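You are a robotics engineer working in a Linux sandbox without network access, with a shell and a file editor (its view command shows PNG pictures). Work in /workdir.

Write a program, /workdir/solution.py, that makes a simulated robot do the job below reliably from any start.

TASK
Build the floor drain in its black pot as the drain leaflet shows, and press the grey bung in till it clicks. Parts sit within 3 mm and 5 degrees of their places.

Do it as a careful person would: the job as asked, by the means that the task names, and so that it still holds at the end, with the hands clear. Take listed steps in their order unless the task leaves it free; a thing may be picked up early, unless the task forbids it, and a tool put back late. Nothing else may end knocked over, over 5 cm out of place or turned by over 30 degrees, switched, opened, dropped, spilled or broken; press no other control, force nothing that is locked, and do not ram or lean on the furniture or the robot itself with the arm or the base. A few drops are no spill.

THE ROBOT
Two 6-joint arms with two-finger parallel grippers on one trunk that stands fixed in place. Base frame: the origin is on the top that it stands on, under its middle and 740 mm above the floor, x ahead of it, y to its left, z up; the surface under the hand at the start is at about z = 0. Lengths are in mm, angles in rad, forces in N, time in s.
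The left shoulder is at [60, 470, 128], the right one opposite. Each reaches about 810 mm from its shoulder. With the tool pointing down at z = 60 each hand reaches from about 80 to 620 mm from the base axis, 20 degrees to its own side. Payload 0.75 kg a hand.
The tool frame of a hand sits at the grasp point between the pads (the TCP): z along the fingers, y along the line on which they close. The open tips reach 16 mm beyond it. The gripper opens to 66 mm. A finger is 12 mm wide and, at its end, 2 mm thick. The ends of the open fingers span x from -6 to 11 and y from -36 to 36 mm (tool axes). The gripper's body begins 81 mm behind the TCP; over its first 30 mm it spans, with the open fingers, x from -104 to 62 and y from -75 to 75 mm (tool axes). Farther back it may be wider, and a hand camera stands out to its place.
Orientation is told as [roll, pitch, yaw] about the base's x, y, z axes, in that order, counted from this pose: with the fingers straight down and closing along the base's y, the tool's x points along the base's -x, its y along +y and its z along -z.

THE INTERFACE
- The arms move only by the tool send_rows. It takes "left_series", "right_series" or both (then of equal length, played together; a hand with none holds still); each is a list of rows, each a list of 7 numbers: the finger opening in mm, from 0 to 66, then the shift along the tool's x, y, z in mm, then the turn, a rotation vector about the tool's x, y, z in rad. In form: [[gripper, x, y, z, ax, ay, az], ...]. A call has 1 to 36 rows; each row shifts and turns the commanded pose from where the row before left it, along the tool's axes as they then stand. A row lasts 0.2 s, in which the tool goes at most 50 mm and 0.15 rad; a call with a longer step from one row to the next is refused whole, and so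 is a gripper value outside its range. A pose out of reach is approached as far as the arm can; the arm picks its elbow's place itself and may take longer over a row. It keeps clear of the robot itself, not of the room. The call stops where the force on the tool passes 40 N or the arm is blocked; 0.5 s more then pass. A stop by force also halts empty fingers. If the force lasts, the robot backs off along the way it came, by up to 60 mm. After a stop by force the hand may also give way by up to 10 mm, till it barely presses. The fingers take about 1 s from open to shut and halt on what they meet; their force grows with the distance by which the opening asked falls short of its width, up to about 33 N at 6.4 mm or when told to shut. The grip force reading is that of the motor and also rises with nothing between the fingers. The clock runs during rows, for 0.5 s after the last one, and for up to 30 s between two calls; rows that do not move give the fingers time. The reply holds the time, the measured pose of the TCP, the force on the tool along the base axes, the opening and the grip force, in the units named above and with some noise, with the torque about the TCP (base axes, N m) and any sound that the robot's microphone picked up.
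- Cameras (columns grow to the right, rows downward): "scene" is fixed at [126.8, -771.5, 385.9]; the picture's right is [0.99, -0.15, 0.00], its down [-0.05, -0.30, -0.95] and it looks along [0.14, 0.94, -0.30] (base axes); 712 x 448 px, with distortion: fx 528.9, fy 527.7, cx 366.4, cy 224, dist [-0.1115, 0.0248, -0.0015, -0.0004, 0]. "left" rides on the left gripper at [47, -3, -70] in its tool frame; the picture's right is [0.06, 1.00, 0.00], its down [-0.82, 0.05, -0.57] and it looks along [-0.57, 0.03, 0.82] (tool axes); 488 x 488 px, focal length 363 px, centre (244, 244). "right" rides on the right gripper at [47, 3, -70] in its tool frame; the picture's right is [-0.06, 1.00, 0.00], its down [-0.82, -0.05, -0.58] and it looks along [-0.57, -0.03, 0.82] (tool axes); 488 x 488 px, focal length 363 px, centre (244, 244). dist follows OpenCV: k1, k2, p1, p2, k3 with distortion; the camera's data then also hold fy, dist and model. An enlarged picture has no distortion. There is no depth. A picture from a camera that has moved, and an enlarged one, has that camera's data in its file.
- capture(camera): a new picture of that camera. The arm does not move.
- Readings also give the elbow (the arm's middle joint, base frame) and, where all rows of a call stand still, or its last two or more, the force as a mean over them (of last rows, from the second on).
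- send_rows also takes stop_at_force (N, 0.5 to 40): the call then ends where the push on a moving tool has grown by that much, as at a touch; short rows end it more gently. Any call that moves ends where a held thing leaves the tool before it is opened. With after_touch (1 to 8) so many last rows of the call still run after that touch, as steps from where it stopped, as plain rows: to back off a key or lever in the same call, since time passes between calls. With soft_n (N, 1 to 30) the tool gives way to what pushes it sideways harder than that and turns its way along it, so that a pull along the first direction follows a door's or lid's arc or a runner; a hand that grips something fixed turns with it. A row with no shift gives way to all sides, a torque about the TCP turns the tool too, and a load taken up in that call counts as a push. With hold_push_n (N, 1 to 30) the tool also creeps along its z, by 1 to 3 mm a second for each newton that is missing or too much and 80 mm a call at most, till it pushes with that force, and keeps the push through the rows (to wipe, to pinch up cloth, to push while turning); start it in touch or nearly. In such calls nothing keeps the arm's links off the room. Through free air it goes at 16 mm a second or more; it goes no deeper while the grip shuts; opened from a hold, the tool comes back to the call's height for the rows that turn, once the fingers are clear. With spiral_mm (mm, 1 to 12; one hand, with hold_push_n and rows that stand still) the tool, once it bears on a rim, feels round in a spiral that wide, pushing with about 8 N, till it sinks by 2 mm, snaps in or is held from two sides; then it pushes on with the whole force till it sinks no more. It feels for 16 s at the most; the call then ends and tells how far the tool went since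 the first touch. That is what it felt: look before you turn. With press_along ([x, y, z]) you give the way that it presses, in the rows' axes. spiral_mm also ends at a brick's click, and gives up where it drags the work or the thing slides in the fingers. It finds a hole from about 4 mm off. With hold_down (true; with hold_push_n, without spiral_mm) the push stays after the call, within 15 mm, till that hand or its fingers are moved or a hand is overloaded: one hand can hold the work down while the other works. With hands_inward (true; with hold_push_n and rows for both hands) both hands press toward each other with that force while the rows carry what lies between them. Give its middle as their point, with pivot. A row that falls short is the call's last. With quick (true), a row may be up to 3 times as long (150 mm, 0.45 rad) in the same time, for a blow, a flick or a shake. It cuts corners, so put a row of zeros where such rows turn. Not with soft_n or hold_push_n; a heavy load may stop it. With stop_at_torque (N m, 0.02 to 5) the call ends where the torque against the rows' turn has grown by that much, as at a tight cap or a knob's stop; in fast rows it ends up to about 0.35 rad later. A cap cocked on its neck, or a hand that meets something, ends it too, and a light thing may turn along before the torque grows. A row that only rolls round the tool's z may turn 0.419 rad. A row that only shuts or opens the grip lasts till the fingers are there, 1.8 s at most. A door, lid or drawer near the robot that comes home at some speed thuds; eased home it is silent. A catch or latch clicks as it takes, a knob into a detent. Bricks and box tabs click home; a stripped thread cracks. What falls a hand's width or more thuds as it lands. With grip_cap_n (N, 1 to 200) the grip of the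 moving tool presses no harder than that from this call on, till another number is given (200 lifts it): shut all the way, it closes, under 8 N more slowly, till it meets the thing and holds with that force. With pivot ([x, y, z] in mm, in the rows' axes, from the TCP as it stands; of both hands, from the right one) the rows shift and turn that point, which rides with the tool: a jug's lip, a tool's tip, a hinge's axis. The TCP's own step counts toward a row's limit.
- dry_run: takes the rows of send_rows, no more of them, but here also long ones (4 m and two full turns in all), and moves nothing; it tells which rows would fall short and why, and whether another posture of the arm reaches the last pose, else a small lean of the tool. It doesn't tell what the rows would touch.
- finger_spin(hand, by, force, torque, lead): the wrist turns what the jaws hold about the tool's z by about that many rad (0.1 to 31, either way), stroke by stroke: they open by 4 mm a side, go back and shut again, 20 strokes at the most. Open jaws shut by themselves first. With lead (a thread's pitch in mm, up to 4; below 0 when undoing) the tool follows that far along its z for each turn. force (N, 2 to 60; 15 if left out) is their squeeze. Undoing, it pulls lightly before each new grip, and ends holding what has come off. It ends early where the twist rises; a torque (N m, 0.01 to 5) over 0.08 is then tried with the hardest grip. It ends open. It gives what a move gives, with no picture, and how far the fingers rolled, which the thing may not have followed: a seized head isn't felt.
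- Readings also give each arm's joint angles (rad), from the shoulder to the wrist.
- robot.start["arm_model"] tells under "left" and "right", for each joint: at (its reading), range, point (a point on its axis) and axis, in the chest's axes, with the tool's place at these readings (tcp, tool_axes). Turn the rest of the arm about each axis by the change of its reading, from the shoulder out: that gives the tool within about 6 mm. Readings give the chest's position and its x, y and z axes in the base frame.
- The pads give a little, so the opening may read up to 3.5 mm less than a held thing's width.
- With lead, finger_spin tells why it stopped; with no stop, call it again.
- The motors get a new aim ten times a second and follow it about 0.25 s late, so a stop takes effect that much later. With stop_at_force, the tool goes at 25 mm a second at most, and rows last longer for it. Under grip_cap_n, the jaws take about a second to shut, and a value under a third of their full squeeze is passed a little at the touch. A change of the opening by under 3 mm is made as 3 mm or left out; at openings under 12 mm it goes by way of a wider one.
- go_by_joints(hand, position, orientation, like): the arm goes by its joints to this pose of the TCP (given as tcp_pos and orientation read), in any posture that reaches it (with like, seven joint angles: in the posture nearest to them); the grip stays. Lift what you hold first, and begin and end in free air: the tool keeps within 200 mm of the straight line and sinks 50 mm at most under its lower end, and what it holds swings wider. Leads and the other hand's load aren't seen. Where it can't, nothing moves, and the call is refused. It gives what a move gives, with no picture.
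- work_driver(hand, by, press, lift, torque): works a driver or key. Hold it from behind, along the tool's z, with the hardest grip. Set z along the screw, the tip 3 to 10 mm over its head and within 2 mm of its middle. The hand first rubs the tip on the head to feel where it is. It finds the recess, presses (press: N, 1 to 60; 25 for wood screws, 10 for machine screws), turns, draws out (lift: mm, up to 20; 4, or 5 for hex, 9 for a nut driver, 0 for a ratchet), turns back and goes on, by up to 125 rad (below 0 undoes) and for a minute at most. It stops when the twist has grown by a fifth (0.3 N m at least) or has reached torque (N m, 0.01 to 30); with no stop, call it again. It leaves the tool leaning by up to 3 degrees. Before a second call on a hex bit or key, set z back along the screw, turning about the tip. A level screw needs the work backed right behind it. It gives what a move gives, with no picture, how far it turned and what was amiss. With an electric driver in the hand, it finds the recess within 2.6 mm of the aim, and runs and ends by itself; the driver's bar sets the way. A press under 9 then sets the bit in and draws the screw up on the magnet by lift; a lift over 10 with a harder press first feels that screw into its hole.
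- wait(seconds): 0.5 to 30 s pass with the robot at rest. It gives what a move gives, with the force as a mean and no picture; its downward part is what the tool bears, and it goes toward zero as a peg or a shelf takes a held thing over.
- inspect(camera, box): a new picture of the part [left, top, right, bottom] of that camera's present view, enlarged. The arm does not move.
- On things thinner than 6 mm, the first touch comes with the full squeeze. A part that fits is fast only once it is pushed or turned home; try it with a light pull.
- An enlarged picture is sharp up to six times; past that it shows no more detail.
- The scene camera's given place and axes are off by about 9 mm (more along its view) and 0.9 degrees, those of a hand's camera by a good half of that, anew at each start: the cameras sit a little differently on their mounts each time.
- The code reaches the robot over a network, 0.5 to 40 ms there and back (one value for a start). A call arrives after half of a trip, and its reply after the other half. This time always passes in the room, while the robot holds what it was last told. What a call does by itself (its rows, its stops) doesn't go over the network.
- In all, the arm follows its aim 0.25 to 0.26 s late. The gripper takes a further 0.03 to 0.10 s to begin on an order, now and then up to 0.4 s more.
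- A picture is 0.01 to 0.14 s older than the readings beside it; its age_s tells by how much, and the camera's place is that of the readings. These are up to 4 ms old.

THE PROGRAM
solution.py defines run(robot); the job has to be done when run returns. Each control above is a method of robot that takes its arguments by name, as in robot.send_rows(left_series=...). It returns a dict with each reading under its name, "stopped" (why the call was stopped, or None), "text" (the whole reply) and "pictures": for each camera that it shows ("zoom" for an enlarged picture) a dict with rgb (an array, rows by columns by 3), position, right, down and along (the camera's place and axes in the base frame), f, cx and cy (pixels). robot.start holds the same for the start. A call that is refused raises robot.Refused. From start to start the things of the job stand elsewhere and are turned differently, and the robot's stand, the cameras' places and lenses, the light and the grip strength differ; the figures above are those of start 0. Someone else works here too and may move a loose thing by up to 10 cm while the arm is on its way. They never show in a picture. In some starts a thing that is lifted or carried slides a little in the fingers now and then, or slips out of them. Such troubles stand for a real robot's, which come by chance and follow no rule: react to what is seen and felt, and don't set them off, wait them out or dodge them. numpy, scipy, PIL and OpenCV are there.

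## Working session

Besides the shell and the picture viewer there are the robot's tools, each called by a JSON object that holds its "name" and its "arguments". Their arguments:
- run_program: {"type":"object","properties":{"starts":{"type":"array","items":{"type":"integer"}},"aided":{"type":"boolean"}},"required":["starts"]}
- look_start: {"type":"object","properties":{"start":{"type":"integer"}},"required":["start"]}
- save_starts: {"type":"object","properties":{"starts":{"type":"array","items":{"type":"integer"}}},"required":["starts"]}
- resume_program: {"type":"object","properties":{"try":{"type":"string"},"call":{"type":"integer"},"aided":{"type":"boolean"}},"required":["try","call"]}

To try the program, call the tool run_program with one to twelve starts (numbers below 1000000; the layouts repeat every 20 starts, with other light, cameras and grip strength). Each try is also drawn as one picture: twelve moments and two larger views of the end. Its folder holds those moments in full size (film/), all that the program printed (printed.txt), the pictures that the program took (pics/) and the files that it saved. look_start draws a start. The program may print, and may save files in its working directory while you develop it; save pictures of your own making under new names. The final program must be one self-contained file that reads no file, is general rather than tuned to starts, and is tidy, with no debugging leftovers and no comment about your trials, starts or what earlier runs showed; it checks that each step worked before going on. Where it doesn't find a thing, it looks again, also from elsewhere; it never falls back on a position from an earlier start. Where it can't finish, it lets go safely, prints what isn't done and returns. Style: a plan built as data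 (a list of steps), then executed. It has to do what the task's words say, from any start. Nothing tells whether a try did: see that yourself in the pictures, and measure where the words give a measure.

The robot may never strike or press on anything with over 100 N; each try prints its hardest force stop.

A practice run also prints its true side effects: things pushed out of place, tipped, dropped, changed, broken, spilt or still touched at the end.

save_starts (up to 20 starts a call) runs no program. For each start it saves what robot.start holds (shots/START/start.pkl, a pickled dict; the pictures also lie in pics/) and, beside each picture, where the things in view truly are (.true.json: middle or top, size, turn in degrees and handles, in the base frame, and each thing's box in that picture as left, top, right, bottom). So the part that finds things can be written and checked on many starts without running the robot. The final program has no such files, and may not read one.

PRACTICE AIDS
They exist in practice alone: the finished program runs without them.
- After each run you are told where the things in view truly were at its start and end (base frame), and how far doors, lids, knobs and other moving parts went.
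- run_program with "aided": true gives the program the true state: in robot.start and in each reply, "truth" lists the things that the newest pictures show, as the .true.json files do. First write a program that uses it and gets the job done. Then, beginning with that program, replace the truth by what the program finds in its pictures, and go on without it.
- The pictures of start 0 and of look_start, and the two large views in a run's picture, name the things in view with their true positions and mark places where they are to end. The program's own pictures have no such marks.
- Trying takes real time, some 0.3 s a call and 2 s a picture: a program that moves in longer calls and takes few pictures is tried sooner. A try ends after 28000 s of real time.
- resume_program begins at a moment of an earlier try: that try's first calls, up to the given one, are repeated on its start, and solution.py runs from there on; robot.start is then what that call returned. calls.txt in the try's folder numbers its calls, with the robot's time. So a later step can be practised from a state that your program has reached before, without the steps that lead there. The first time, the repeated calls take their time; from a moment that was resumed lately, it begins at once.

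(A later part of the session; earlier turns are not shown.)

```bash
cd /workdir && cat src/b_vision.py
```

```text
# ---------------------------------------------------------------- fitting models to pictures

class View:
    """One picture without distortion. Poses that are fitted to it are in the camera's frame."""

    def __init__(self, picture):
        self.rgb = picture["rgb"]
        self.focal = picture["f"]
        self.middle = np.array([picture["cx"], picture["cy"]]) - 0.5
        self.size = np.array(self.rgb.shape[1::-1])
        self.free = np.ones(self.rgb.shape[:2], np.uint8)  # 0 where the fingers are
        smooth = cv2.GaussianBlur(255 * (self.rgb.astype(np.float32) / 255) ** 0.7, (0, 0), 0.7)
        self.smooth = smooth
        dx, dy = (cv2.Sobel(cv2.GaussianBlur(smooth, (0, 0), 0.6), -1, *d, scale=0.125) for d in ((1, 0), (0, 1)))
        self.lean = np.dstack([(dx * dx - dy * dy).sum(2), 2 * (dx * dy).sum(2)])
        self.strength = np.sqrt(np.linalg.norm(self.lean, axis=2))
        self.noise = max(float(np.median(self.strength)), 0.4)
        self.fields = {}
        self.angles = self.camera = None  # the arm's joints and the camera's pose, set by the arm

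    def project(self, points):
        return points[..., :2] / np.maximum(points[..., 2:], 1.0) * self.focal + self.middle

    def rays(self, pixels):
        flat = (np.atleast_2d(pixels) - self.middle) / self.focal
        return np.c_[flat, np.ones(len(flat))]

    def block(self, corners):
        """Leaves out what a convex body in front of the camera covers."""
        hull = cv2.convexHull(np.round(self.project(corners)).astype(np.int32))
        cv2.fillConvexPoly(self.free, hull, 0)
        cv2.polylines(self.free, [hull], True, 0, 9)
        self.fields.clear()

    def shows(self, pixels):
        inside = np.all((pixels > 2) & (pixels < self.size - 3), axis=-1)
        spots = np.clip(pixels + 0.5, 0, self.size - 1).astype(int)
        return inside & (self.free[spots[..., 1], spots[..., 0]] > 0)

    def normals(self, points, tangents):
        along = unit(self.project(points + 0.01 * tangents) - self.project(points))
        return np.c_[along[:, 1], -along[:, 0]]

    def field(self, blur):
        """Thin edges as doubled-angle vectors, spread by `blur` pixels."""
        blur = max(0.75, round(4 * blur) / 4) if blur < 2 else round(blur)
        if blur not in self.fields:
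            angle = 0.5 * np.arctan2(self.lean[..., 1], self.lean[..., 0])
            x, y = np.meshgrid(*(np.arange(n, dtype=np.float32) for n in self.size))
            ridge = self.free > 0
            for side in (-1, 1):
                ridge &= self.strength >= cv2.remap(self.strength, x + side * np.cos(angle),
                                                    y + side * np.sin(angle), cv2.INTER_LINEAR)
            weight = ridge * np.clip(self.strength / self.noise / 3 - 0.5, 0, 1)
            spread = cv2.GaussianBlur((unit(self.lean) * weight[..., None]).astype(np.float32), (0, 0), blur)
            spread *= 2.5 * blur
            self.fields[blur] = spread / np.maximum(np.linalg.norm(spread, axis=2, keepdims=True), 1)
        return self.fields[blur]

    def edges(self, shape, place, cover=()):
        """The model's edge points and tangents that are in sight, in the model's frame."""
        points, tangents = shape.edges_from(inverse(place)[:3, 3])
        here = apply(place, points)
        seen = self.shows(self.project(here)) & (here[:, 2] > 20)
        for other, other_place in cover:
            back = inverse(other_place)
            seen &= ~other.hides(apply(back, here), back[:3, 3])
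        return points[seen], tangents[seen]

    def sweep(self, shape, place, shifts, blur, cover=(), most=250):
        """How well the model's edges meet the picture's, for each shift of `place`."""
        points, tangents = self.edges(shape, place, cover)
        if len(points) < 15:
            return np.zeros(len(shifts))
        pick = np.linspace(0, len(points) - 1, min(most, len(points))).astype(int)
        points = apply(place, points[pick])
        nx, ny = self.normals(points, tangents[pick] @ place[:3, :3].T).T
        wanted = np.c_[nx * nx - ny * ny, 2 * nx * ny].astype(np.float32)
        pixels = self.project((points[None] + shifts[:, None]).astype(np.float32)).astype(np.float32)
        found = cv2.remap(self.field(blur), pixels[..., 0], pixels[..., 1], cv2.INTER_LINEAR)
        return np.einsum("spk,pk->s", found, wanted) / len(points)

    def colour(self, points):
        """Brightness, warmth and greenness at these points."""
        pixels = self.project(points)
        column, row = np.round(pixels[self.shows(pixels)]).astype(int).T
        red, green, blue = np.median(self.rgb[row, column], axis=0) + 1 if len(row) else (1, 9, 1)
        return np.array([(red + green + blue) / 3, np.log(red / blue), np.log(green / np.sqrt(red * blue))])

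    def nearest_edges(self, pixels, normals, window):
        """For each point the offset to an edge along its normal, and that edge's weight."""
        steps = np.arange(-window - 1, window + 1.01, 0.5)
        along = np.c_[-normals[:, 1], normals[:, 0]]
        profile = 0
        for side in (-2, -1, 0, 1, 2):
            spots = (pixels + side * along)[:, None] + steps[:, None] * normals[:, None]
            spots = spots.astype(np.float32)
            profile = profile + cv2.remap(self.smooth, spots[..., 0], spots[..., 1], cv2.INTER_LINEAR,
                                          borderMode=cv2.BORDER_REPLICATE) / 5
        slope = np.linalg.norm(profile[:, 2:] - profile[:, :-2], axis=2)
        left, mid, right, steps = slope[:, :-2], slope[:, 1:-1], slope[:, 2:], steps[2:-2]
        peaks = (mid >= right) & (mid > left) & (mid > 2.2 * self.noise)
        worth = peaks * np.minimum(mid, 16 * self.noise) * np.exp(-(steps / window) ** 2)
        best = np.arange(len(pixels)), worth.argmax(1)
        left, mid, right = left[best], mid[best], right[best]
        offsets = steps[best[1]] + np.clip(0.25 * (left - right) / np.minimum(left - 2 * mid + right, -1e-6), -.5, .5)
        return offsets, (worth[best] > 0) * np.minimum(mid / (9 * self.noise), 1)

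    def refine(self, shape, place, prior, slack, cover=(), windows=(4, 3, 2.5, 2, 2)):
        """Pulls the model onto the edges. `slack` (mm, rad) is how far it may be from `prior`."""
        stiffness = np.diag(np.repeat([slack[0] ** -2.0, slack[1] ** -2.0], 3))
        fit = Fit(place, 0.0, 0, np.zeros((6, 6)))
        for window in windows:
            points, tangents = self.edges(shape, place, cover)
            if len(points) < 15:
                return Fit(place, 0.0, 0, np.zeros((6, 6)))
            here = apply(place, points)
            pixels, normals = self.project(here), self.normals(here, tangents @ place[:3, :3].T)
            offsets, weights = self.nearest_edges(pixels, normals, window)
            goals = pixels + offsets[:, None] * normals
            for _ in range(3):
                here = apply(place, points)
                misses = ((goals - self.project(here)) * normals).sum(1)
                pull = np.c_[normals, -(normals * here[:, :2]).sum(1) / here[:, 2]] * self.focal / here[:, 2:]
                slopes = np.c_[pull, np.cross(here - place[:3, 3], pull)]
                trust = weights / (1 + (misses / max(0.5, window / 4)) ** 2) ** 2
                certainty = slopes.T @ (slopes * trust[:, None])
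                step = np.linalg.solve(certainty + stiffness, slopes.T @ (trust * misses) + stiffness @ gap(place, prior))
                place = nudged(place, step)
            met = np.minimum(2 * weights, 1) * np.exp(-(misses / 0.9) ** 2)
            fit = Fit(place, float(met.mean()), len(points), certainty)
        return fit

    def track(self, shape, guess, reach, slack, cover=(), turns=(0.0,), tilted=0.0):
        """The best fit within about `reach` mm of the guess, trying these turns and tilts up to `tilted`."""
        middle = apply(guess, UP * shape.height / 2)
        across = unit(np.cross(middle, (0, 1, 0)))
        axes = np.array([across, np.cross(unit(middle), across), unit(middle)])
        pixel = max(middle[2], 60) / self.focal
        step = max(reach / 9, 1.2 * pixel)
        grid = np.arange(-reach, reach + step / 2, step)
        deep = np.linspace(-reach, reach, max(3, len(grid) // 3) | 1)
        shifts = np.stack(np.meshgrid(grid, grid, deep), -1).reshape(-1, 3) @ axes
        starts = []
        for angle in turns:
            for tip in [np.eye(4)] + (shape.tipped(tilted, 6) + shape.tipped(tilted / 2, 4) if tilted else []):
                start = guess @ spin(angle) @ tip
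                scores = self.sweep(shape, start, shifts, 0.7 * step / pixel, cover)
                starts += [(scores[i], shifted(start, shifts[i])) for i in peaks_of(scores, shifts, 2.5 * step, 2)]
        starts.sort(key=lambda s: -s[0])

        def pulled(start, window):
            prior = nudged(guess, np.r_[0, 0, 0, guess[:3, 2] * (gap(guess, start)[3:] @ guess[:3, 2])])
            return self.refine(shape, start, prior, slack, cover, (window, 3, 2.5, 2, 2))

        wide = np.clip(1.5 * step / pixel, 3, 8)
        best = max((pulled(start, wide) for start in [s[1] for s in starts[:4]] + [guess]), key=merit)
        # Rings that lie close together can catch a fit one ring off, so shake it.
        for _ in range(3 if best.score > 0.28 else 0):
            sizes = 3 * pixel * np.array([[1], [1], [middle[2] / shape.radius]])
            hops = [shifted(best.place, way * hop) for hop in axes * sizes for way in (-1, 1)]
            hops += [best.place @ tip for tip in shape.tipped(min(slack[1], 0.07), 4) if slack[1] > 0.02]
            rival = max((pulled(hop, 4) for hop in hops), key=merit)
            if rival.score < best.score + 0.015:
                break
            best = rival
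        return best


@dataclass
class Fit:
    place: np.ndarray
    score: float  # the share of the model's edge points in sight that lie on an edge
    count: int
    certainty: np.ndarray


def merit(fit):
    return fit.score


def peaks_of(scores, spots, apart, most):
    scores, found = scores.copy(), []
    while len(found) < most and scores.max() > -np.inf:
        found.append(int(scores.argmax()))
        scores[np.linalg.norm(spots - spots[found[-1]], axis=1) < apart] = -np.inf
    return found
```

```bash
cd /workdir && cat src/c_arm.py src/d_plan.py
```

```text
# ---------------------------------------------------------------- the arms

JOINTS = (0, 1, 3, 4, 5, 6)  # the readings hold seven angles, of which one is a filler
MARGINS = np.array([0.1, 0.1, 0.35, 0.1, 0.08, 0.3])  # kept from the ends of each joint's range
CAMERA_SLANT = 0.61
OPEN = 66.0


class Chain:
    """An arm's kinematics as the robot describes them."""

    def __init__(self, model, chest):
        self.zero = np.array(model["at"])[list(JOINTS)]
        self.limits = np.array(model["range"])[list(JOINTS)]
        self.axes = unit(np.array(model["axis"])[list(JOINTS)]) @ chest[:3, :3].T
        self.points = apply(chest, np.array(model["point"])[list(JOINTS)])
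        self.tool = chest @ pose(model["tcp"], Rotation.from_matrix(np.array(model["tool_axes"]).T).as_matrix())

    def forward(self, angles):
        """The tool's pose and the twist that each joint gives it."""
        moved, axes, points = np.eye(4), [], []
        for axis, point, angle in zip(self.axes, self.points, angles - self.zero):
            axes.append(moved[:3, :3] @ axis)
            points.append(apply(moved, point))
            rotation = turn(axis * angle)
            moved = moved @ pose(point - rotation @ point, rotation)
        tool = moved @ self.tool
        return tool, np.c_[np.cross(axes, tool[:3, 3] - points), axes].T

    def solve(self, goal, angles):
        """The joint angles for the pose, and whether they reach it."""
        for _ in range(20):
            tool, slopes = self.forward(angles)
            miss = gap(tool, goal)
            if length(miss[:3]) < 0.01 and length(miss[3:]) < 5e-5:
                return angles, True
            step = np.linalg.lstsq(slopes, miss, rcond=None)[0]
            angles = angles + step / max(1, np.abs(step).max() / 0.3)
        return angles, False

    def room(self, angles):
        return float(np.min([angles - self.limits[:, 0] - MARGINS, self.limits[:, 1] - angles - MARGINS]))


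def finger_edges(opening):
    edges = (((7.2, -0.1, 16), (-0.5, -0.1, 16), 1.0), ((-2.1, 0.05, 14.3), (-21.9, 5.6, -40), 2.9),
             ((8.6, 2.1, 15.1), (13.0, 11.8, -7.2), 1.5))
    lines = [line(*((np.array([a, b]) + (0, opening / 2, 0)) * (1, side, 1)), spacing)
             for side in (-1, 1) for a, b, spacing in edges]
    return Shape(lines, [Solid(0, 33, 0, 0.1)])


FINGER = np.array([(8.4, -0.1, 16), (-1.5, -0.1, 16), (8.4, 1.7, 16), (-1.5, 1.7, 16), (-22, 5.6, -40),
                   (20.5, 6, -45), (20.5, 28.5, -45), (-22, 28.5, -40)])
KNUCKLE = np.array([(x, y, z) for x in (-30, 31) for y in (2, 60) for z in (-51, -62)])


class Arm:
    """One arm with its camera. `hand` is the true pose of the fingers, as far as it is known."""

    def __init__(self, robot, side):
        self.robot, self.side = robot, side
        start = robot.start
        self.chain = Chain(start["arm_model"][side], pose(start["chest position"], np.array(start["chest axes"]).T))
        self.shoulder = self.chain.points[1]
        self.read(start)
        self.aim, self.anchored = self.angles, False  # the commanded pose in joint angles; is it known exactly?
        self.bias = np.zeros(6)  # what load and wear add to each joint's lead
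        self.opening = OPEN
        self.mount = inverse(self.chain.forward(self.angles)[0]) @ camera_pose(start["pictures"][side])
        self.errors = np.zeros(12)  # joint offsets, then the twist of the camera on its mount
        self.fingers = inverse(self.mount)  # the hand's pose in the camera's frame
        self.finger_fits = []

    # ------------------------------------------------ where it is

    def read(self, reply):
        self.reply = reply
        axes = Rotation.from_euler("xyz", reply[self.side + "_orientation"]).as_matrix() @ DOWN
        joints = np.array(reply[self.side + "_joint angles"])[list(JOINTS)]
        self.angles = self.chain.solve(pose(reply[self.side + "_tcp_pos"], axes), joints)[0]
        self.width = reply[self.side + "_gripper_width"]

    def camera_at(self, angles, errors=None):
        errors = self.errors if errors is None else errors
        return self.chain.forward(angles + errors[:6])[0] @ self.mount @ nudged(np.eye(4), errors[6:])

    @property
    def hand(self):
        return self.camera_at(self.angles) @ self.fingers

    def solve(self, hand, near=None):
        """The joint angles that bring the hand there, and how far they keep from their limits."""
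        tool = hand @ inverse(self.mount @ nudged(np.eye(4), self.errors[6:]) @ self.fingers)
        if near is None:
            swing = self.azimuth(hand[:3, 3])
            roll = wrap(heading(hand[:3, :3] @ DOWN) - swing)
            near = np.array([swing, 0.4, 1.2, 0, 1.5, roll])
            near[[0, 5]] *= np.sign(self.chain.axes[[0, 5], 2])
        angles, reached = self.chain.solve(tool, near + self.errors[:6])
        angles = angles - self.errors[:6]
        return angles, self.chain.room(angles) if reached else -1.0

    def reaches(self, *hands):
        return all(self.solve(hand)[1] > 0 for hand in hands)

    def azimuth(self, point):
        return float(np.arctan2(point[1] - self.shoulder[1], point[0] - self.shoulder[0]))

    # ------------------------------------------------ seeing

    def look(self):
        picture = self.robot.capture(camera=self.side)["pictures"][self.side]
        view = View(picture)
        view.angles = self.chain.solve(camera_pose(picture) @ inverse(self.mount), self.angles)[0]
        if self.opening == OPEN and len(self.finger_fits) < 5:
            self.find_fingers(view)
        view.camera = self.camera_at(view.angles)
        for solid in (FINGER, KNUCKLE):
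            for side in (-1, 1):
                view.block(apply(self.fingers, (solid + (0, self.width / 2, 0)) * (1, side, 1)))
        return view

    def find_fingers(self, view):
        fit = view.track(finger_edges(OPEN), inverse(self.mount), 13, (6, 0.006))
        if fit.score > 0.7:
            self.finger_fits.append(gap(inverse(self.mount), fit.place))
            self.fingers = nudged(inverse(self.mount), np.median(self.finger_fits, axis=0))

    def gaze(self, point, distance, slant, azimuth, up=0.0):
        """The hand's pose that sees the point `slant` off the vertical and `up` above the picture's middle."""
        axes = hand_axes(azimuth, slant + up - CAMERA_SLANT)
        camera = pose(axes=axes) @ inverse(self.fingers)
        return pose(point - distance * camera[:3, :3] @ (0, -np.sin(up), np.cos(up)) - camera[:3, 3], axes)

    # ------------------------------------------------ moving

    def dead_band(self, angles):
        """Friction lets a joint rest anywhere near its aim: the middle and half width of that lead."""
        lever = abs(self.chain.forward(angles)[1][2, 1]) / 500
        return (self.bias + np.array([0, -23.5 * lever, -6.5, 0, 1.5, 0]) / 1000,
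                np.array([2.8, 8 + 12 * lever, 8, 3, 5, 4]) / 1000)

    def send(self, aims, rest=0, **options):
        """Plays one row for each aim. Returns why the arm stopped early, if it did."""
        poses = [self.chain.forward(aim)[0] for aim in [self.aim, *aims]]
        steps = [inverse(a) @ b for a, b in zip(poses, poses[1:])] + [np.eye(4)] * rest
        rows = [[self.opening, *step[:3, 3].tolist(), *turn_of(step).tolist()] for step in steps]
        for first in range(0, len(rows), 36):
            self.read(self.robot.send_rows(**{self.side + "_series": rows[first:first + 36]}, **options))
            if self.reply["stopped"] or "hold_push_n" in options:
                self.aim, self.anchored = self.angles + self.dead_band(self.angles)[0], False
                return self.reply["stopped"]
        self.aim = aims[-1] if len(aims) else self.aim
        return None

    def anchor(self):
        """Names the commanded pose outright, since a stop leaves it only roughly known. For free air."""
        if self.anchored:
            return
        self.aim, self.anchored = self.angles + self.dead_band(self.angles)[0], True
        tool = self.chain.forward(self.aim)[0]
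        self.read(self.robot.go_by_joints(
            hand=self.side, position=tool[:3, 3].tolist(), like=self.reply[self.side + "_joint angles"],
            orientation=Rotation.from_matrix(tool[:3, :3] @ DOWN).as_euler("xyz").tolist()))

    def move(self, goal, pace=25.0, **options):
        """Goes straight to the pose, `pace` mm a row, with each joint aimed across its dead band."""
        start, first = self.hand, self.angles
        last = self.solve(goal)[0]
        count = max(length(goal[:3, 3] - start[:3, 3]) / pace, np.abs(last - first).max() / 0.07)
        path, aims = [first], []
        for share in np.linspace(0, 1, int(1.3 * count) + 3)[1:]:
            share -= 0.3 * np.sin(2 * np.pi * share) / (2 * np.pi)
            near = first + share * (last - first)
            axes = (self.camera_at(near) @ self.fingers)[:3, :3]
            path.append(self.solve(pose(start[:3, 3] + share * (goal - start)[:3, 3], axes), near)[0])
            middle, band = self.dead_band(path[-1])
            aims.append(path[-1] + middle + band * np.clip((path[-1] - path[-2]) / 0.001, -1, 1))
        stopped = self.send(aims, rest=1, **options)
        if self.anchored:
            driven = np.abs(path[-1] - path[-2]) > 0.002
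            self.bias += np.where(driven, 0.5, 0.1) * (path[-1] - self.angles)
        return stopped

    def settle(self, goal, point, sideways=0.4, upward=1.2):
        """Creeps in till `point` of the hand is where the goal has it. The wrist does the finest part."""
        for _ in range(14):
            hand = self.hand
            miss = gap(shifted(hand, hand[:3, :3] @ point), shifted(goal, goal[:3, :3] @ point))
            rough = length(miss[:2]) > 2 or abs(miss[2]) > upward or length(miss[3:5]) > 0.016
            if not rough and length(miss[:2]) < sideways and abs(miss[5]) < 0.004:
                return True
            if rough:
                steps = self.solve(goal, self.angles)[0] - self.angles
            else:
                tool, slopes = self.chain.forward(self.angles + self.errors[:6])
                slopes[:3] += np.cross(slopes[3:].T, apply(hand, point) - tool[:3, 3]).T
                steps = np.r_[0, 0, 0, np.linalg.solve(slopes[[0, 1, 5], 3:], miss[[0, 1, 5]])]
            steps[np.abs(steps) < 0.001] = 0
            middle, band = self.dead_band(self.angles)
            lead, edge = self.aim - self.angles, middle + 0.7 * np.sign(steps) * band
            lead = np.where((edge - lead) * steps > 0, edge, lead)
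            self.send([self.angles + lead + 0.8 * steps], rest=1)
        return False

    def set_fingers(self, opening, force=200):
        self.opening = float(opening)
        self.send([], rest=4, grip_cap_n=force)

    def press(self, force, **options):
        """Presses straight down, whichever way the hand leans."""
        return self.send([], rest=12, hold_push_n=force, press_along=(-self.hand[2, :3]).tolist(), **options)


def camera_pose(picture):
    axes = np.array([picture["right"], picture["down"], picture["along"]]).T
    return pose(picture["position"], Rotation.from_matrix(axes).as_matrix())


def hand_axes(azimuth, lean=0.0):
    """Fingers down, the camera looking toward `azimuth`, the tips leaning that way by `lean`."""
    return turn(UP * azimuth) @ turn((0, -lean, 0)) @ DOWN


# ---------------------------------------------------------------- the plan

@dataclass(frozen=True)
class Step:
    """One part to fit. Heights are those of its foot, except `tips`."""
    part: str
    base: str  # the part that it is lined up with
    seat: float  # above the base's foot, when home
    entry: float  # above the seat, where it can first touch
    tips: float  # height of the fingertips on the part
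    width: float  # between the fingers
    opening: float
    squeeze: float
    push: float
    wall: float = 0.0  # how far from its axis the pinched wall is; 0 if it is held across its axis


PLAN = [
    Step("cup", "pot", seat=5.0, entry=3.0, tips=33, width=48, opening=58, squeeze=18, push=5),
    Step("collar", "pot", seat=44.0, entry=16.0, tips=9.5, width=4.1, opening=18, squeeze=200, push=5, wall=51.5),
    Step("frame", "pot", seat=45.6, entry=14.4, tips=22, width=2.9, opening=18, squeeze=200, push=5, wall=60.5),
    Step("tube", "frame", seat=-27.6, entry=6.0, tips=51.5, width=55, opening=66, squeeze=25, push=6),
    Step("basket", "tube", seat=39.0, entry=20.0, tips=7, width=9, opening=19, squeeze=20, push=5),
    Step("grate", "frame", seat=31.8, entry=4.2, tips=6.5, width=48, opening=62, squeeze=200, push=6),
    Step("bung", "grate", seat=6.0, entry=10.0, tips=16, width=16, opening=32, squeeze=200, push=28),
]

# For each part a ring on its upper side (radius, z), and the bounds of brightness, warmth and greenness there.
COLOURS = {
    "pot": ((45.7, 60), (0, -0.3, -0.2), (135, 0.4, 0.19)),
    "cup": ((22.7, 45), (20, -3, -0.3), (256, -0.3, 0.3)),
    "collar": ((52.2, 16), (0, -0.4, -0.3), (115, 0.45, 0.3)),
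    "frame": ((45, 18.4), (35, -0.3, -0.2), (256, 0.4, 0.17)),
    "tube": ((35, 49), (105, -0.3, -0.2), (256, 0.4, 0.17)),
    "basket": ((22.2, 14), (20, 0.4, -0.4), (256, 4, 0.28)),
    "grate": ((26.5, 4), (25, -0.3, -0.2), (256, 0.4, 0.19)),
    "bung": ((16, 13), (25, -0.28, -0.2), (200, 0.3, 0.14)),
}
BOARD = 10.0  # height of the board's top
TIPS = np.array([3.3, 0.0, 16.0])  # midway between the fingertips, in the hand's frame
PARKING = (230, 380, 250)  # for the left hand; the right one mirrors these
LOOKOUTS = [(260, 20), (150, 190), (380, 200), (230, 340), (130, 50), (400, 70), (400, 340), (90, 300)]
# Views of the pot that calibrate an arm: distance, slant, and turn from the line to the shoulder.
STATIONS = [(260, 0.6, 0), (260, 0.7, -0.5), (210, 0.6, -0.9), (200, 0.85, -0.3), (210, 0.45, 0), (200, 0.85, 0.4),
            (210, 0.6, 0.9)]
BIG = ["frame", "grate", "tube"]  # looked for first, since their rings could pass for smaller parts
TILTS = {"cup": 0.38, "collar": 0.18}  # how far these may lean where they lie over the board's edge
TRUNK = join([ring(50, z) for z in (60, 150, 300, 450)])[0]
BODY = np.array([(x, y, -81) for x in (-104, -50, 0, 62) for y in (-75, 0, 75)]
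                + [(x, y, -58) for x in (35, 80) for y in (-25, 25)])  # the gripper's body and its camera
```

```bash
cd /workdir && cat src/e_job.py; cat dev/x_dev.py; cat mk.sh
```

```text
# ---------------------------------------------------------------- the job

class Trouble(Exception):
    """A try at a step has failed."""


class Job:
    def __init__(self, robot):
        self.arms = [Arm(robot, side) for side in ("left", "right")]
        self.places = {}  # each part's pose, as last seen
        self.built = ["pot"]
        self.sightings = []  # (arm, joint angles, the pot's pose in the camera's frame)
        self.outlet_votes = np.zeros(360)  # how well each heading of the pot's outlet fits the sightings
        self.active = None

    # ------------------------------------------------ getting about

    def use(self, arm):
        """Parks the other arm, so that this one has the room."""
        if self.active not in (None, arm):
            self.park(self.active)
        self.active = arm

    def park(self, arm):
        spot = np.array(PARKING) * (1, np.sign(arm.shoulder[1]), 1)
        self.travel(arm, pose(spot, hand_axes(arm.azimuth(spot))))

    def ceiling(self):
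        return max([BOARD + 60] + [p[2, 3] + SHAPES[name].height for name, p in self.places.items()])

    def travel(self, arm, goal, hanging=0.0, pace=28.0):
        """Up, across and down, so that the fingertips and what is `hanging` below them clear all parts."""
        floor = self.ceiling() + hanging + 16
        start, end = (shifted(p, UP * max(0, floor - apply(p, TIPS)[2])) for p in (arm.hand, goal))
        if start[2, 3] > arm.hand[2, 3] + 3:
            arm.move(start, 0.6 * pace)
        arm.anchor()
        legs = [end] if end[2, 3] < goal[2, 3] + 1 else [end, goal]
        for leg in legs:
            if arm.move(leg, pace):
                raise Trouble("the arm was stopped on its way: " + arm.reply["stopped"])

    def view_of(self, arm, point, distance, slant, azimuth, up=0.0):
        """Looks at the point from as near to that slant as the arm reaches."""
        for extra in (0, 0.12, 0.24, 0.36, 0.48):
            goal = arm.gaze(point, distance, slant + extra, azimuth, up)
            if arm.reaches(goal):
                self.use(arm)
                self.travel(arm, goal)
                return arm.look()
        return None

    # ------------------------------------------------ finding things

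    def track(self, view, name, guess, reach, slack, cover=(), **options):
        """Like View.track, with poses in the base frame and `cover` as (name, pose) pairs."""
        back = inverse(view.camera)
        fit = view.track(SHAPES[name], back @ guess, reach, slack,
                         [(SHAPES[other], back @ place) for other, place in cover], **options)
        fit.place = view.camera @ fit.place
        return fit

    def others(self, name, names=None):
        return [(other, place) for other, place in self.places.items()
                if other != name and (names is None or other in names)]

    def believable(self, view, name, fit):
        shape, seen = SHAPES[name], inverse(view.camera) @ fit.place
        spots, low, high = COLOURS[name]
        colour = view.colour(apply(seen, ring(*spots)[0]))
        share = fit.count / len(shape.edges_from(inverse(seen)[:3, 3])[0])
        return fit.score > (0.5 if name == "grate" else 0.58) and share > 0.55 and np.all((low < colour) & (colour < high))

    def search(self, view, name, heights=(BOARD,)):
        """Looks for the part all over the picture."""
        shape, back = SHAPES[name], inverse(view.camera)
        turns = np.arange(0, shape.period, 0.1) if shape.period == np.pi / 2 else [0.0]
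        grid = np.arange(-28, 29, 4.0)
        shifts = np.stack(np.meshgrid(grid, grid, np.array(heights)), -1).reshape(-1, 3)
        found = []
        for x in range(10, 600, 60):
            for y in range(-450, 480, 60):
                middle = apply(back, np.array([x, y, BOARD + shape.height / 2]))
                if middle[2] < 100 or length(middle) > 620 or np.abs(middle[:2] / middle[2]).max() > 0.72:
                    continue
                for angle in turns:
                    scores = view.sweep(shape, back @ pose((x, y, 0)) @ spin(angle), shifts @ back[:3, :3].T,
                                        2.4 * view.focal / middle[2], most=120)
                    found.append((scores.max(), pose(shifts[scores.argmax()] + (x, y, 0)) @ spin(angle)))
        if not found:
            return None
        scores, spots = np.array([f[0] for f in found]), np.array([f[1][:3, 3] for f in found])
        for index in peaks_of(scores, spots, 25, 7):
            guess = found[index][1]
            if any(length((guess - place)[:2, 3]) < 0.6 * (shape.radius + SHAPES[other].radius)
                   for other, place in self.others(name, self.built + BIG)):
                continue
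            fit = self.track(view, name, guess, 12, (10, 0.12), tilted=TILTS.get(name, 0))
            if self.believable(view, name, fit) and -25 < fit.place[2, 3] < 45:
                return fit.place
        return None

    def lookouts(self, arms, count=None):
        for arm in arms:
            for x, y in LOOKOUTS[:count]:
                point = np.array([x, y * np.sign(arm.shoulder[1]), BOARD])
                view = self.view_of(arm, point, 360, 0.35, arm.azimuth(point))
                if view:
                    yield view

    def survey(self, arms, names, count=None):
        """Goes from lookout to lookout till all these parts are found."""
        for view in self.lookouts(arms, count):
            for name in names:
                place = None if name in self.places else self.search(view, name)
                if place is not None:
                    self.confirm(name, place)
            if all(name in self.places for name in names):
                break

    def confirm(self, name, place):
        """A second look from elsewhere tells a part from its picture on the leaflet."""
        middle = apply(place, UP * SHAPES[name].height / 2)
        view = self.view_of(self.active, middle, 340, 0.4, self.active.azimuth(middle) + 0.4)
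        if view:
            fit = self.track(view, name, place, 14, (10, 0.12), self.others(name), tilted=TILTS.get(name, 0) / 2)
            if self.believable(view, name, fit):
                self.places[name] = fit.place

    # ------------------------------------------------ calibration

    def calibrate(self, arm):
        for view in self.lookouts([arm]):
            pot = self.search(view, "pot", BOARD + np.arange(-24, 25, 12))
            if pot is not None:
                break
        else:
            raise Trouble("the pot was not found")
        self.places.setdefault("pot", pot)
        self.add_sighting(arm, view, pot)
        missed = []
        for distance, slant, swing in STATIONS:
            middle = self.places["pot"][:3, 3] + 30 * UP
            view = self.view_of(arm, middle, distance, slant, arm.azimuth(middle) + swing)
            if view and not self.sight_pot(arm, view):
                missed.append(view)
        for view in missed:
            self.sight_pot(arm, view)
        if sum(sighting[0] is arm for sighting in self.sightings) < 4:
            raise Trouble("the pot was seen too badly to calibrate the arm")

    def sight_pot(self, arm, view):
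        view.camera = arm.camera_at(view.angles)
        fit = self.track(view, "pot", self.places["pot"], 16, (15, 0.08))
        if fit.score > 0.62:
            self.add_sighting(arm, view, fit.place)
        return fit.score > 0.62

    def add_sighting(self, arm, view, pot):
        """Solves anew for both arms' errors and the pot's pose, so that all sightings agree."""
        seen = inverse(view.camera) @ pot
        headings = np.arange(len(self.outlet_votes)) * 2 * np.pi / len(self.outlet_votes)
        self.outlet_votes += [view.sweep(POT_OUTLET, seen @ spin(a - heading(pot)), np.zeros((1, 3)), 1.75)[0]
                              for a in headings]
        self.sightings.append((arm, view.angles, seen))
        spread = np.r_[np.tile([0.03, 0.015, 0.015, 0.05, 0.05, 0.05, 3.5, 3.5, 7, 0.008, 0.008, 0.008], 2), 50, 50, 2]
        first = np.r_[self.arms[0].errors, self.arms[1].errors, 0, 0, 0]
        origin = np.r_[self.places["pot"][:2, 3], BOARD]

        def misses(values):
            out = [values / spread]
            for seer, angles, place in self.sightings:
                seen = seer.camera_at(angles, values[:24].reshape(2, 12)[self.arms.index(seer)]) @ place
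                out += [(apply(seen, 40 * UP) - 40 * UP - origin - values[24:]) / 0.5, seen[:2, 2] / 0.004]
            return np.concatenate(out)

        values = least_squares(misses, first, loss="soft_l1", f_scale=2, x_scale=spread, max_nfev=20).x
        self.arms[0].errors, self.arms[1].errors = values[:12], values[12:24]
        self.places["pot"] = pose(origin + values[24:]) @ spin(headings[self.outlet_votes.argmax()])

    def prepare(self):
        for arm in self.arms:
            self.park(arm)
        names = BIG + [step.part for step in PLAN if step.part not in BIG]
        for arm in reversed(self.arms):
            self.calibrate(arm)
        self.survey(self.arms, names, 4)

    # ------------------------------------------------ choosing how to hold a part

    def grip(self, step, side, lean):
        """The hand's pose in the part's frame."""
        axes = hand_axes(0, lean)
        return pose(np.array([0, side * step.wall, step.tips + 5 * np.sin(lean)]) - axes @ TIPS, axes)

    def turnings(self, name, place):
        """All poses that the part could as well be in."""
        step = SHAPES[name].period or np.pi / 9
        return [place @ spin(angle) for angle in np.arange(0, 2 * np.pi - 0.01, step)]

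    def clearance(self, hand, opening, name):
        """How near the hand comes to other things, sideways, when it comes down there."""
        fingers = [(FINGER[3] + share * (corner - FINGER[3]) + (0, opening / 2, 0)) * (1, side, 1)
                   for corner in FINGER[4:] for share in (0, 0.3, 0.6, 1) for side in (-1, 1)]
        ours = apply(hand, np.vstack([fingers, BODY]))
        theirs = np.vstack([TRUNK] + [apply(place, SHAPES[other].points[::2]) for other, place in self.others(name)])
        apart = np.linalg.norm(ours[:, None, :2] - theirs[None, :, :2], axis=2)
        return apart[ours[:, None, 2] < theirs[None, :, 2] + 5].min(initial=99)

    def posture_cost(self, arm, hand, rise):
        (angles, room), (_, room_above) = arm.solve(hand), arm.solve(shifted(hand, UP * rise))
        return 0.3 * angles[5] ** 2 + 4 * max(0, 0.3 - room_above) if min(room, room_above) > 0 else np.inf

    def best_seat(self, step, arm, grip):
        """Of the ways to turn the part in its seat, the easiest for the arm: (cost, pose)."""
        rise = self.ceiling() + 18 - self.seat(step)[2, 3]
        return min(((self.posture_cost(arm, seat @ grip, rise), seat)
                    for seat in self.turnings(step.part, self.seat(step))), key=lambda option: option[0])

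    def best_pick(self, step, arm, grip):
        place = self.places[step.part]
        place = place if tilt(place) > 0.06 else upright(place)
        options = []
        for turned in self.turnings(step.part, place):
            hand = turned @ grip
            cost = self.posture_cost(arm, hand, self.ceiling() + 18 - place[2, 3])
            if cost < np.inf:
                options.append((cost + max(0, 15 - self.clearance(hand, step.opening, step.part)) / 3, hand))
        return min(options, key=lambda option: option[0], default=(np.inf, None))

    def choose(self, step):
        """The arm and the grip that serve both to take the part and to fit it."""
        for lean in (0.0, 0.15, 0.3, 0.45):
            options = [(self.best_seat(step, arm, grip)[0] + self.best_pick(step, arm, grip)[0], arm, grip)
                       for arm in self.arms
                       for grip in [self.grip(step, side, lean) for side in ((-1, 1) if step.wall else (0,))]]
            cost, arm, grip = min(options, key=lambda option: option[0])
            if cost < np.inf:
                return arm, grip
        raise Trouble("it is out of reach")

    def seat(self, step):
        return shifted(upright(self.places[step.base]), UP * step.seat)

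    # ------------------------------------------------ the steps

    def pick(self, step):
        name, shape = step.part, SHAPES[step.part]
        arm, grip = self.choose(step)
        middle = apply(self.places[name], UP * shape.height / 2)
        view = self.view_of(arm, middle, 210, 0.4, heading(self.best_pick(step, arm, grip)[1][:3, :3] @ DOWN), 0.2)
        fit = self.track(view, name, self.places[name], 16, (10, 0.1), self.others(name), tilted=TILTS.get(name, 0) / 2)
        if not self.believable(view, name, fit):
            raise Trouble("it is no longer where it was seen")
        self.places[name] = fit.place
        hand = self.best_pick(step, arm, grip)[1]
        above = shifted(hand, fit.place[:3, 2] * (shape.height - step.tips + 22))
        self.travel(arm, above)
        view = arm.look()
        fit = self.track(view, name, fit.place, 5, (1.5, 0.02), self.others(name))
        if fit.score < 0.4:
            raise Trouble("it is no longer where it was seen")
        hand = shifted(hand, apply(fit.place, UP * step.tips) - apply(self.places[name], UP * step.tips))
        self.places[name] = fit.place
        arm.set_fingers(step.opening)
        arm.settle(shifted(hand, fit.place[:3, 2] * (shape.height - step.tips + 6)), TIPS, 1.0, 2.0)
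        if arm.move(hand, 4, stop_at_force=14):
            raise Trouble("the fingers met something on their way down")
        arm.settle(hand, TIPS, 1.2, 1.0)
        arm.set_fingers(0, step.squeeze)
        held = inverse(arm.hand) @ hand @ inverse(grip)
        arm.move(shifted(arm.hand, UP * 45), 8)
        del self.places[name]
        return arm, held

    def look_in_hand(self, step, arm, held):
        view = arm.look()
        hand = view.camera @ arm.fingers
        fit = self.track(view, step.part, hand @ held, 6, (3, 0.06))
        if fit.score < 0.4:
            raise Trouble("it has left the fingers")
        return view, inverse(hand) @ fit.place

    def place(self, step, arm, held):
        view, held = self.look_in_hand(step, arm, held)
        seat = self.best_seat(step, arm, inverse(held))[1]
        hanging = step.tips
        self.travel(arm, shifted(seat, UP * (step.entry + 14)) @ inverse(held), hanging, 18)
        view, held = self.look_in_hand(step, arm, held)
        fit = self.track(view, step.base, self.places[step.base], 5, (1.5, 0.01),
                         self.others(step.base, self.built) + [(step.part, view.camera @ arm.fingers @ held)])
        if fit.score > 0.5 and fit.count > 120:
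            top = UP * (step.seat + step.entry)
            seat = shifted(seat, apply(fit.place, top) - apply(upright(self.places[step.base]), top))
        arm.settle(shifted(seat, UP * (step.entry + 3)) @ inverse(held), held[:3, 3])
        view, held = self.look_in_hand(step, arm, held)
        self.insert(step, arm, held, seat)
        arm.set_fingers(step.opening)
        arm.move(shifted(arm.hand, UP * (self.ceiling() + 20 - apply(arm.hand, TIPS)[2])), 8)
        arm.set_fingers(OPEN)
        self.places[step.part] = seat

    def insert(self, step, arm, held, seat):
        arm.press(step.push, spiral_mm=3)

    def check(self, step, arm):
        seat = self.places[step.part]
        middle = apply(seat, UP * SHAPES[step.part].height / 2)
        view = self.view_of(arm, middle, 180, 0.45, arm.azimuth(middle), 0.15)
        fit = self.track(view, step.part, seat, 10, (6, 0.06), self.others(step.part, self.built))
        self.places[step.part] = fit.place
        self.built.append(step.part)


def run(robot):
    job = Job(robot)
    job.prepare()
    for step in PLAN:
        arm, held = job.pick(step)
        job.place(step, arm, held)
        job.check(step, arm)
    job.park(arm)


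# ---- development only
import pickle,time,traceback
np.set_printoptions(linewidth=200,suppress=True,precision=1)
_LOG=open('dev.txt','w');_N=[0];_T={};_CLOCK=[0];_SHOTS=[]
_NAMES={'drain pot':'pot','trap cup':'cup','rubber collar':'collar','square frame':'frame','dip tube':'tube','hair basket':'basket','steel grate':'grate','hose bung':'bung'}
D6=np.array([1,1,1,57.3,57.3,57.3])
def L(*a): print('[%d %.0fs]'%(_N[0],_CLOCK[0]),*a,file=_LOG,flush=True)
def _truth(n):
    t=_T.get(n);return '' if t is None else 'TRUE c%s foot%s yaw%s tilt%s'%(t['centre'],t['foot_top_z'][0],t['yaw'],t['tilt'])
_track=Job.track
def track(self,view,name,guess,reach,slack,cover=(),**o):
    f=_track(self,view,name,guess,reach,slack,cover,**o)
    import sys;who=sys._getframe(1).f_code.co_name
    if who not in('search',):
        L('  see',who,name,'%.2f n%d'%(f.score,f.count),'at',f.place[:3,3],'tilt %.1f'%(57.3*tilt(f.place)),'moved',gap(guess,f.place)*D6,_truth(name))
        if who not in('sight_pot',):
            im=cv2.resize((255*(view.rgb/255.)**.7*(0.6+0.4*view.free[...,None])).astype(np.uint8),None,fx=1.5,fy=1.5,interpolation=cv2.INTER_CUBIC);b=inverse(view.camera)
            P,_=view.edges(SHAPES[name],b@f.place,[(SHAPES[k],b@p) for k,p in cover])
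            for q in view.project(apply(b@f.place,P)): cv2.circle(im,tuple(int(a) for a in ((q+.5)*1.5-.5)*16),12,(255,0,0),-1,cv2.LINE_AA,4)
            cv2.putText(im,'%d %s %s %.2f'%(_N[0],who,name,f.score),(5,20),0,.7,(255,255,0),2)
            cv2.imwrite('o_%03d_%s_%s.jpg'%(_N[0],who,name),im[...,::-1])
            _SHOTS.append(dict(n=_N[0],who=who,name=name,pic=view.pic,free=view.free,camera=view.camera,guess=guess,reach=reach,slack=slack,cover=cover,o=o,place=f.place,score=f.score))
    return f
Job.track=track
_vi=View.__init__
def vi(self,p): _vi(self,p);self.pic=p
View.__init__=vi
_settle=Arm.settle
def settle(self,goal,point,*a,**k):
    n=_N[0];r=_settle(self,goal,point,*a,**k);h=self.hand
    L('  settle',r,_N[0]-n,gap(shifted(h,h[:3,:3]@point),shifted(goal,goal[:3,:3]@point))*D6);return r
Arm.settle=settle
_move=Arm.move
def move(self,goal,*a,**k):
    r=_move(self,goal,*a,**k);e=gap(goal,self.hand)*D6
    if r or k or length(e[:3])>6: L('  move',self.side,goal[:3,3],r and r[:40],e,'F',self.reply[self.side+'_wrist_force'],'bias',self.bias*1e3)
    return r
Arm.move=move
_sf=Arm.set_fingers
def sf(self,*a,**k):
    h=self.hand;_sf(self,*a,**k);L('  fingers',a,self.width,self.reply[self.side+'_grasp_force'],gap(h,self.hand)[:3])
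Arm.set_fingers=sf
_ins=Job.insert
def ins(self,step,arm,held,seat,*a,**k):
    L('  before',gap(seat,arm.hand@held)*D6);r=_ins(self,step,arm,held,seat,*a,**k);L('  after',gap(seat,arm.hand@held)*D6,arm.reply[arm.side+'_wrist_force']);return r
Job.insert=ins
_ch=Job.choose
def ch(self,step):
    r=_ch(self,step);L('STEP',step.part,r[0].side,'lean %.2f'%(np.pi-tilt(r[1])));return r
Job.choose=ch
_run=run
def run(robot):
    for name in('send_rows','capture','go_by_joints','wait','inspect'):
        def wrapped(_f=getattr(robot,name),_name=name,**k):
            r=_f(**k);_N[0]+=1;_CLOCK[0]=r.get('clock',_CLOCK[0])
            for t in r.get('truth') or []:
                if t['name'] in _NAMES: _T[_NAMES[t['name']]]=t
            if _name!='capture':
                extra=[l for l in r['text'].split('\n') if not l.startswith(('left_','right_','chest','clock'))]
                keys={k:v for k,v in r.items() if not k.startswith(('left_','right_','chest','clock','text','truth','pictures','stopped'))}
                if extra or keys: L('  text',' | '.join(extra)[:330],keys or '')
            return r
        setattr(robot,name,wrapped)
    t=time.time()
    try: _run(robot)
    except Exception: L(traceback.format_exc());print(traceback.format_exc()[-300:])
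    L('real %.0f s'%(time.time()-t));pickle.dump(_SHOTS,open('shots.pkl','wb'))
#!/bin/sh
cd /workdir; cat src/[a-w]_*.py "$@" > solution.py; python -c "import ast;ast.parse(open('solution.py').read())"; wc -l solution.py
```

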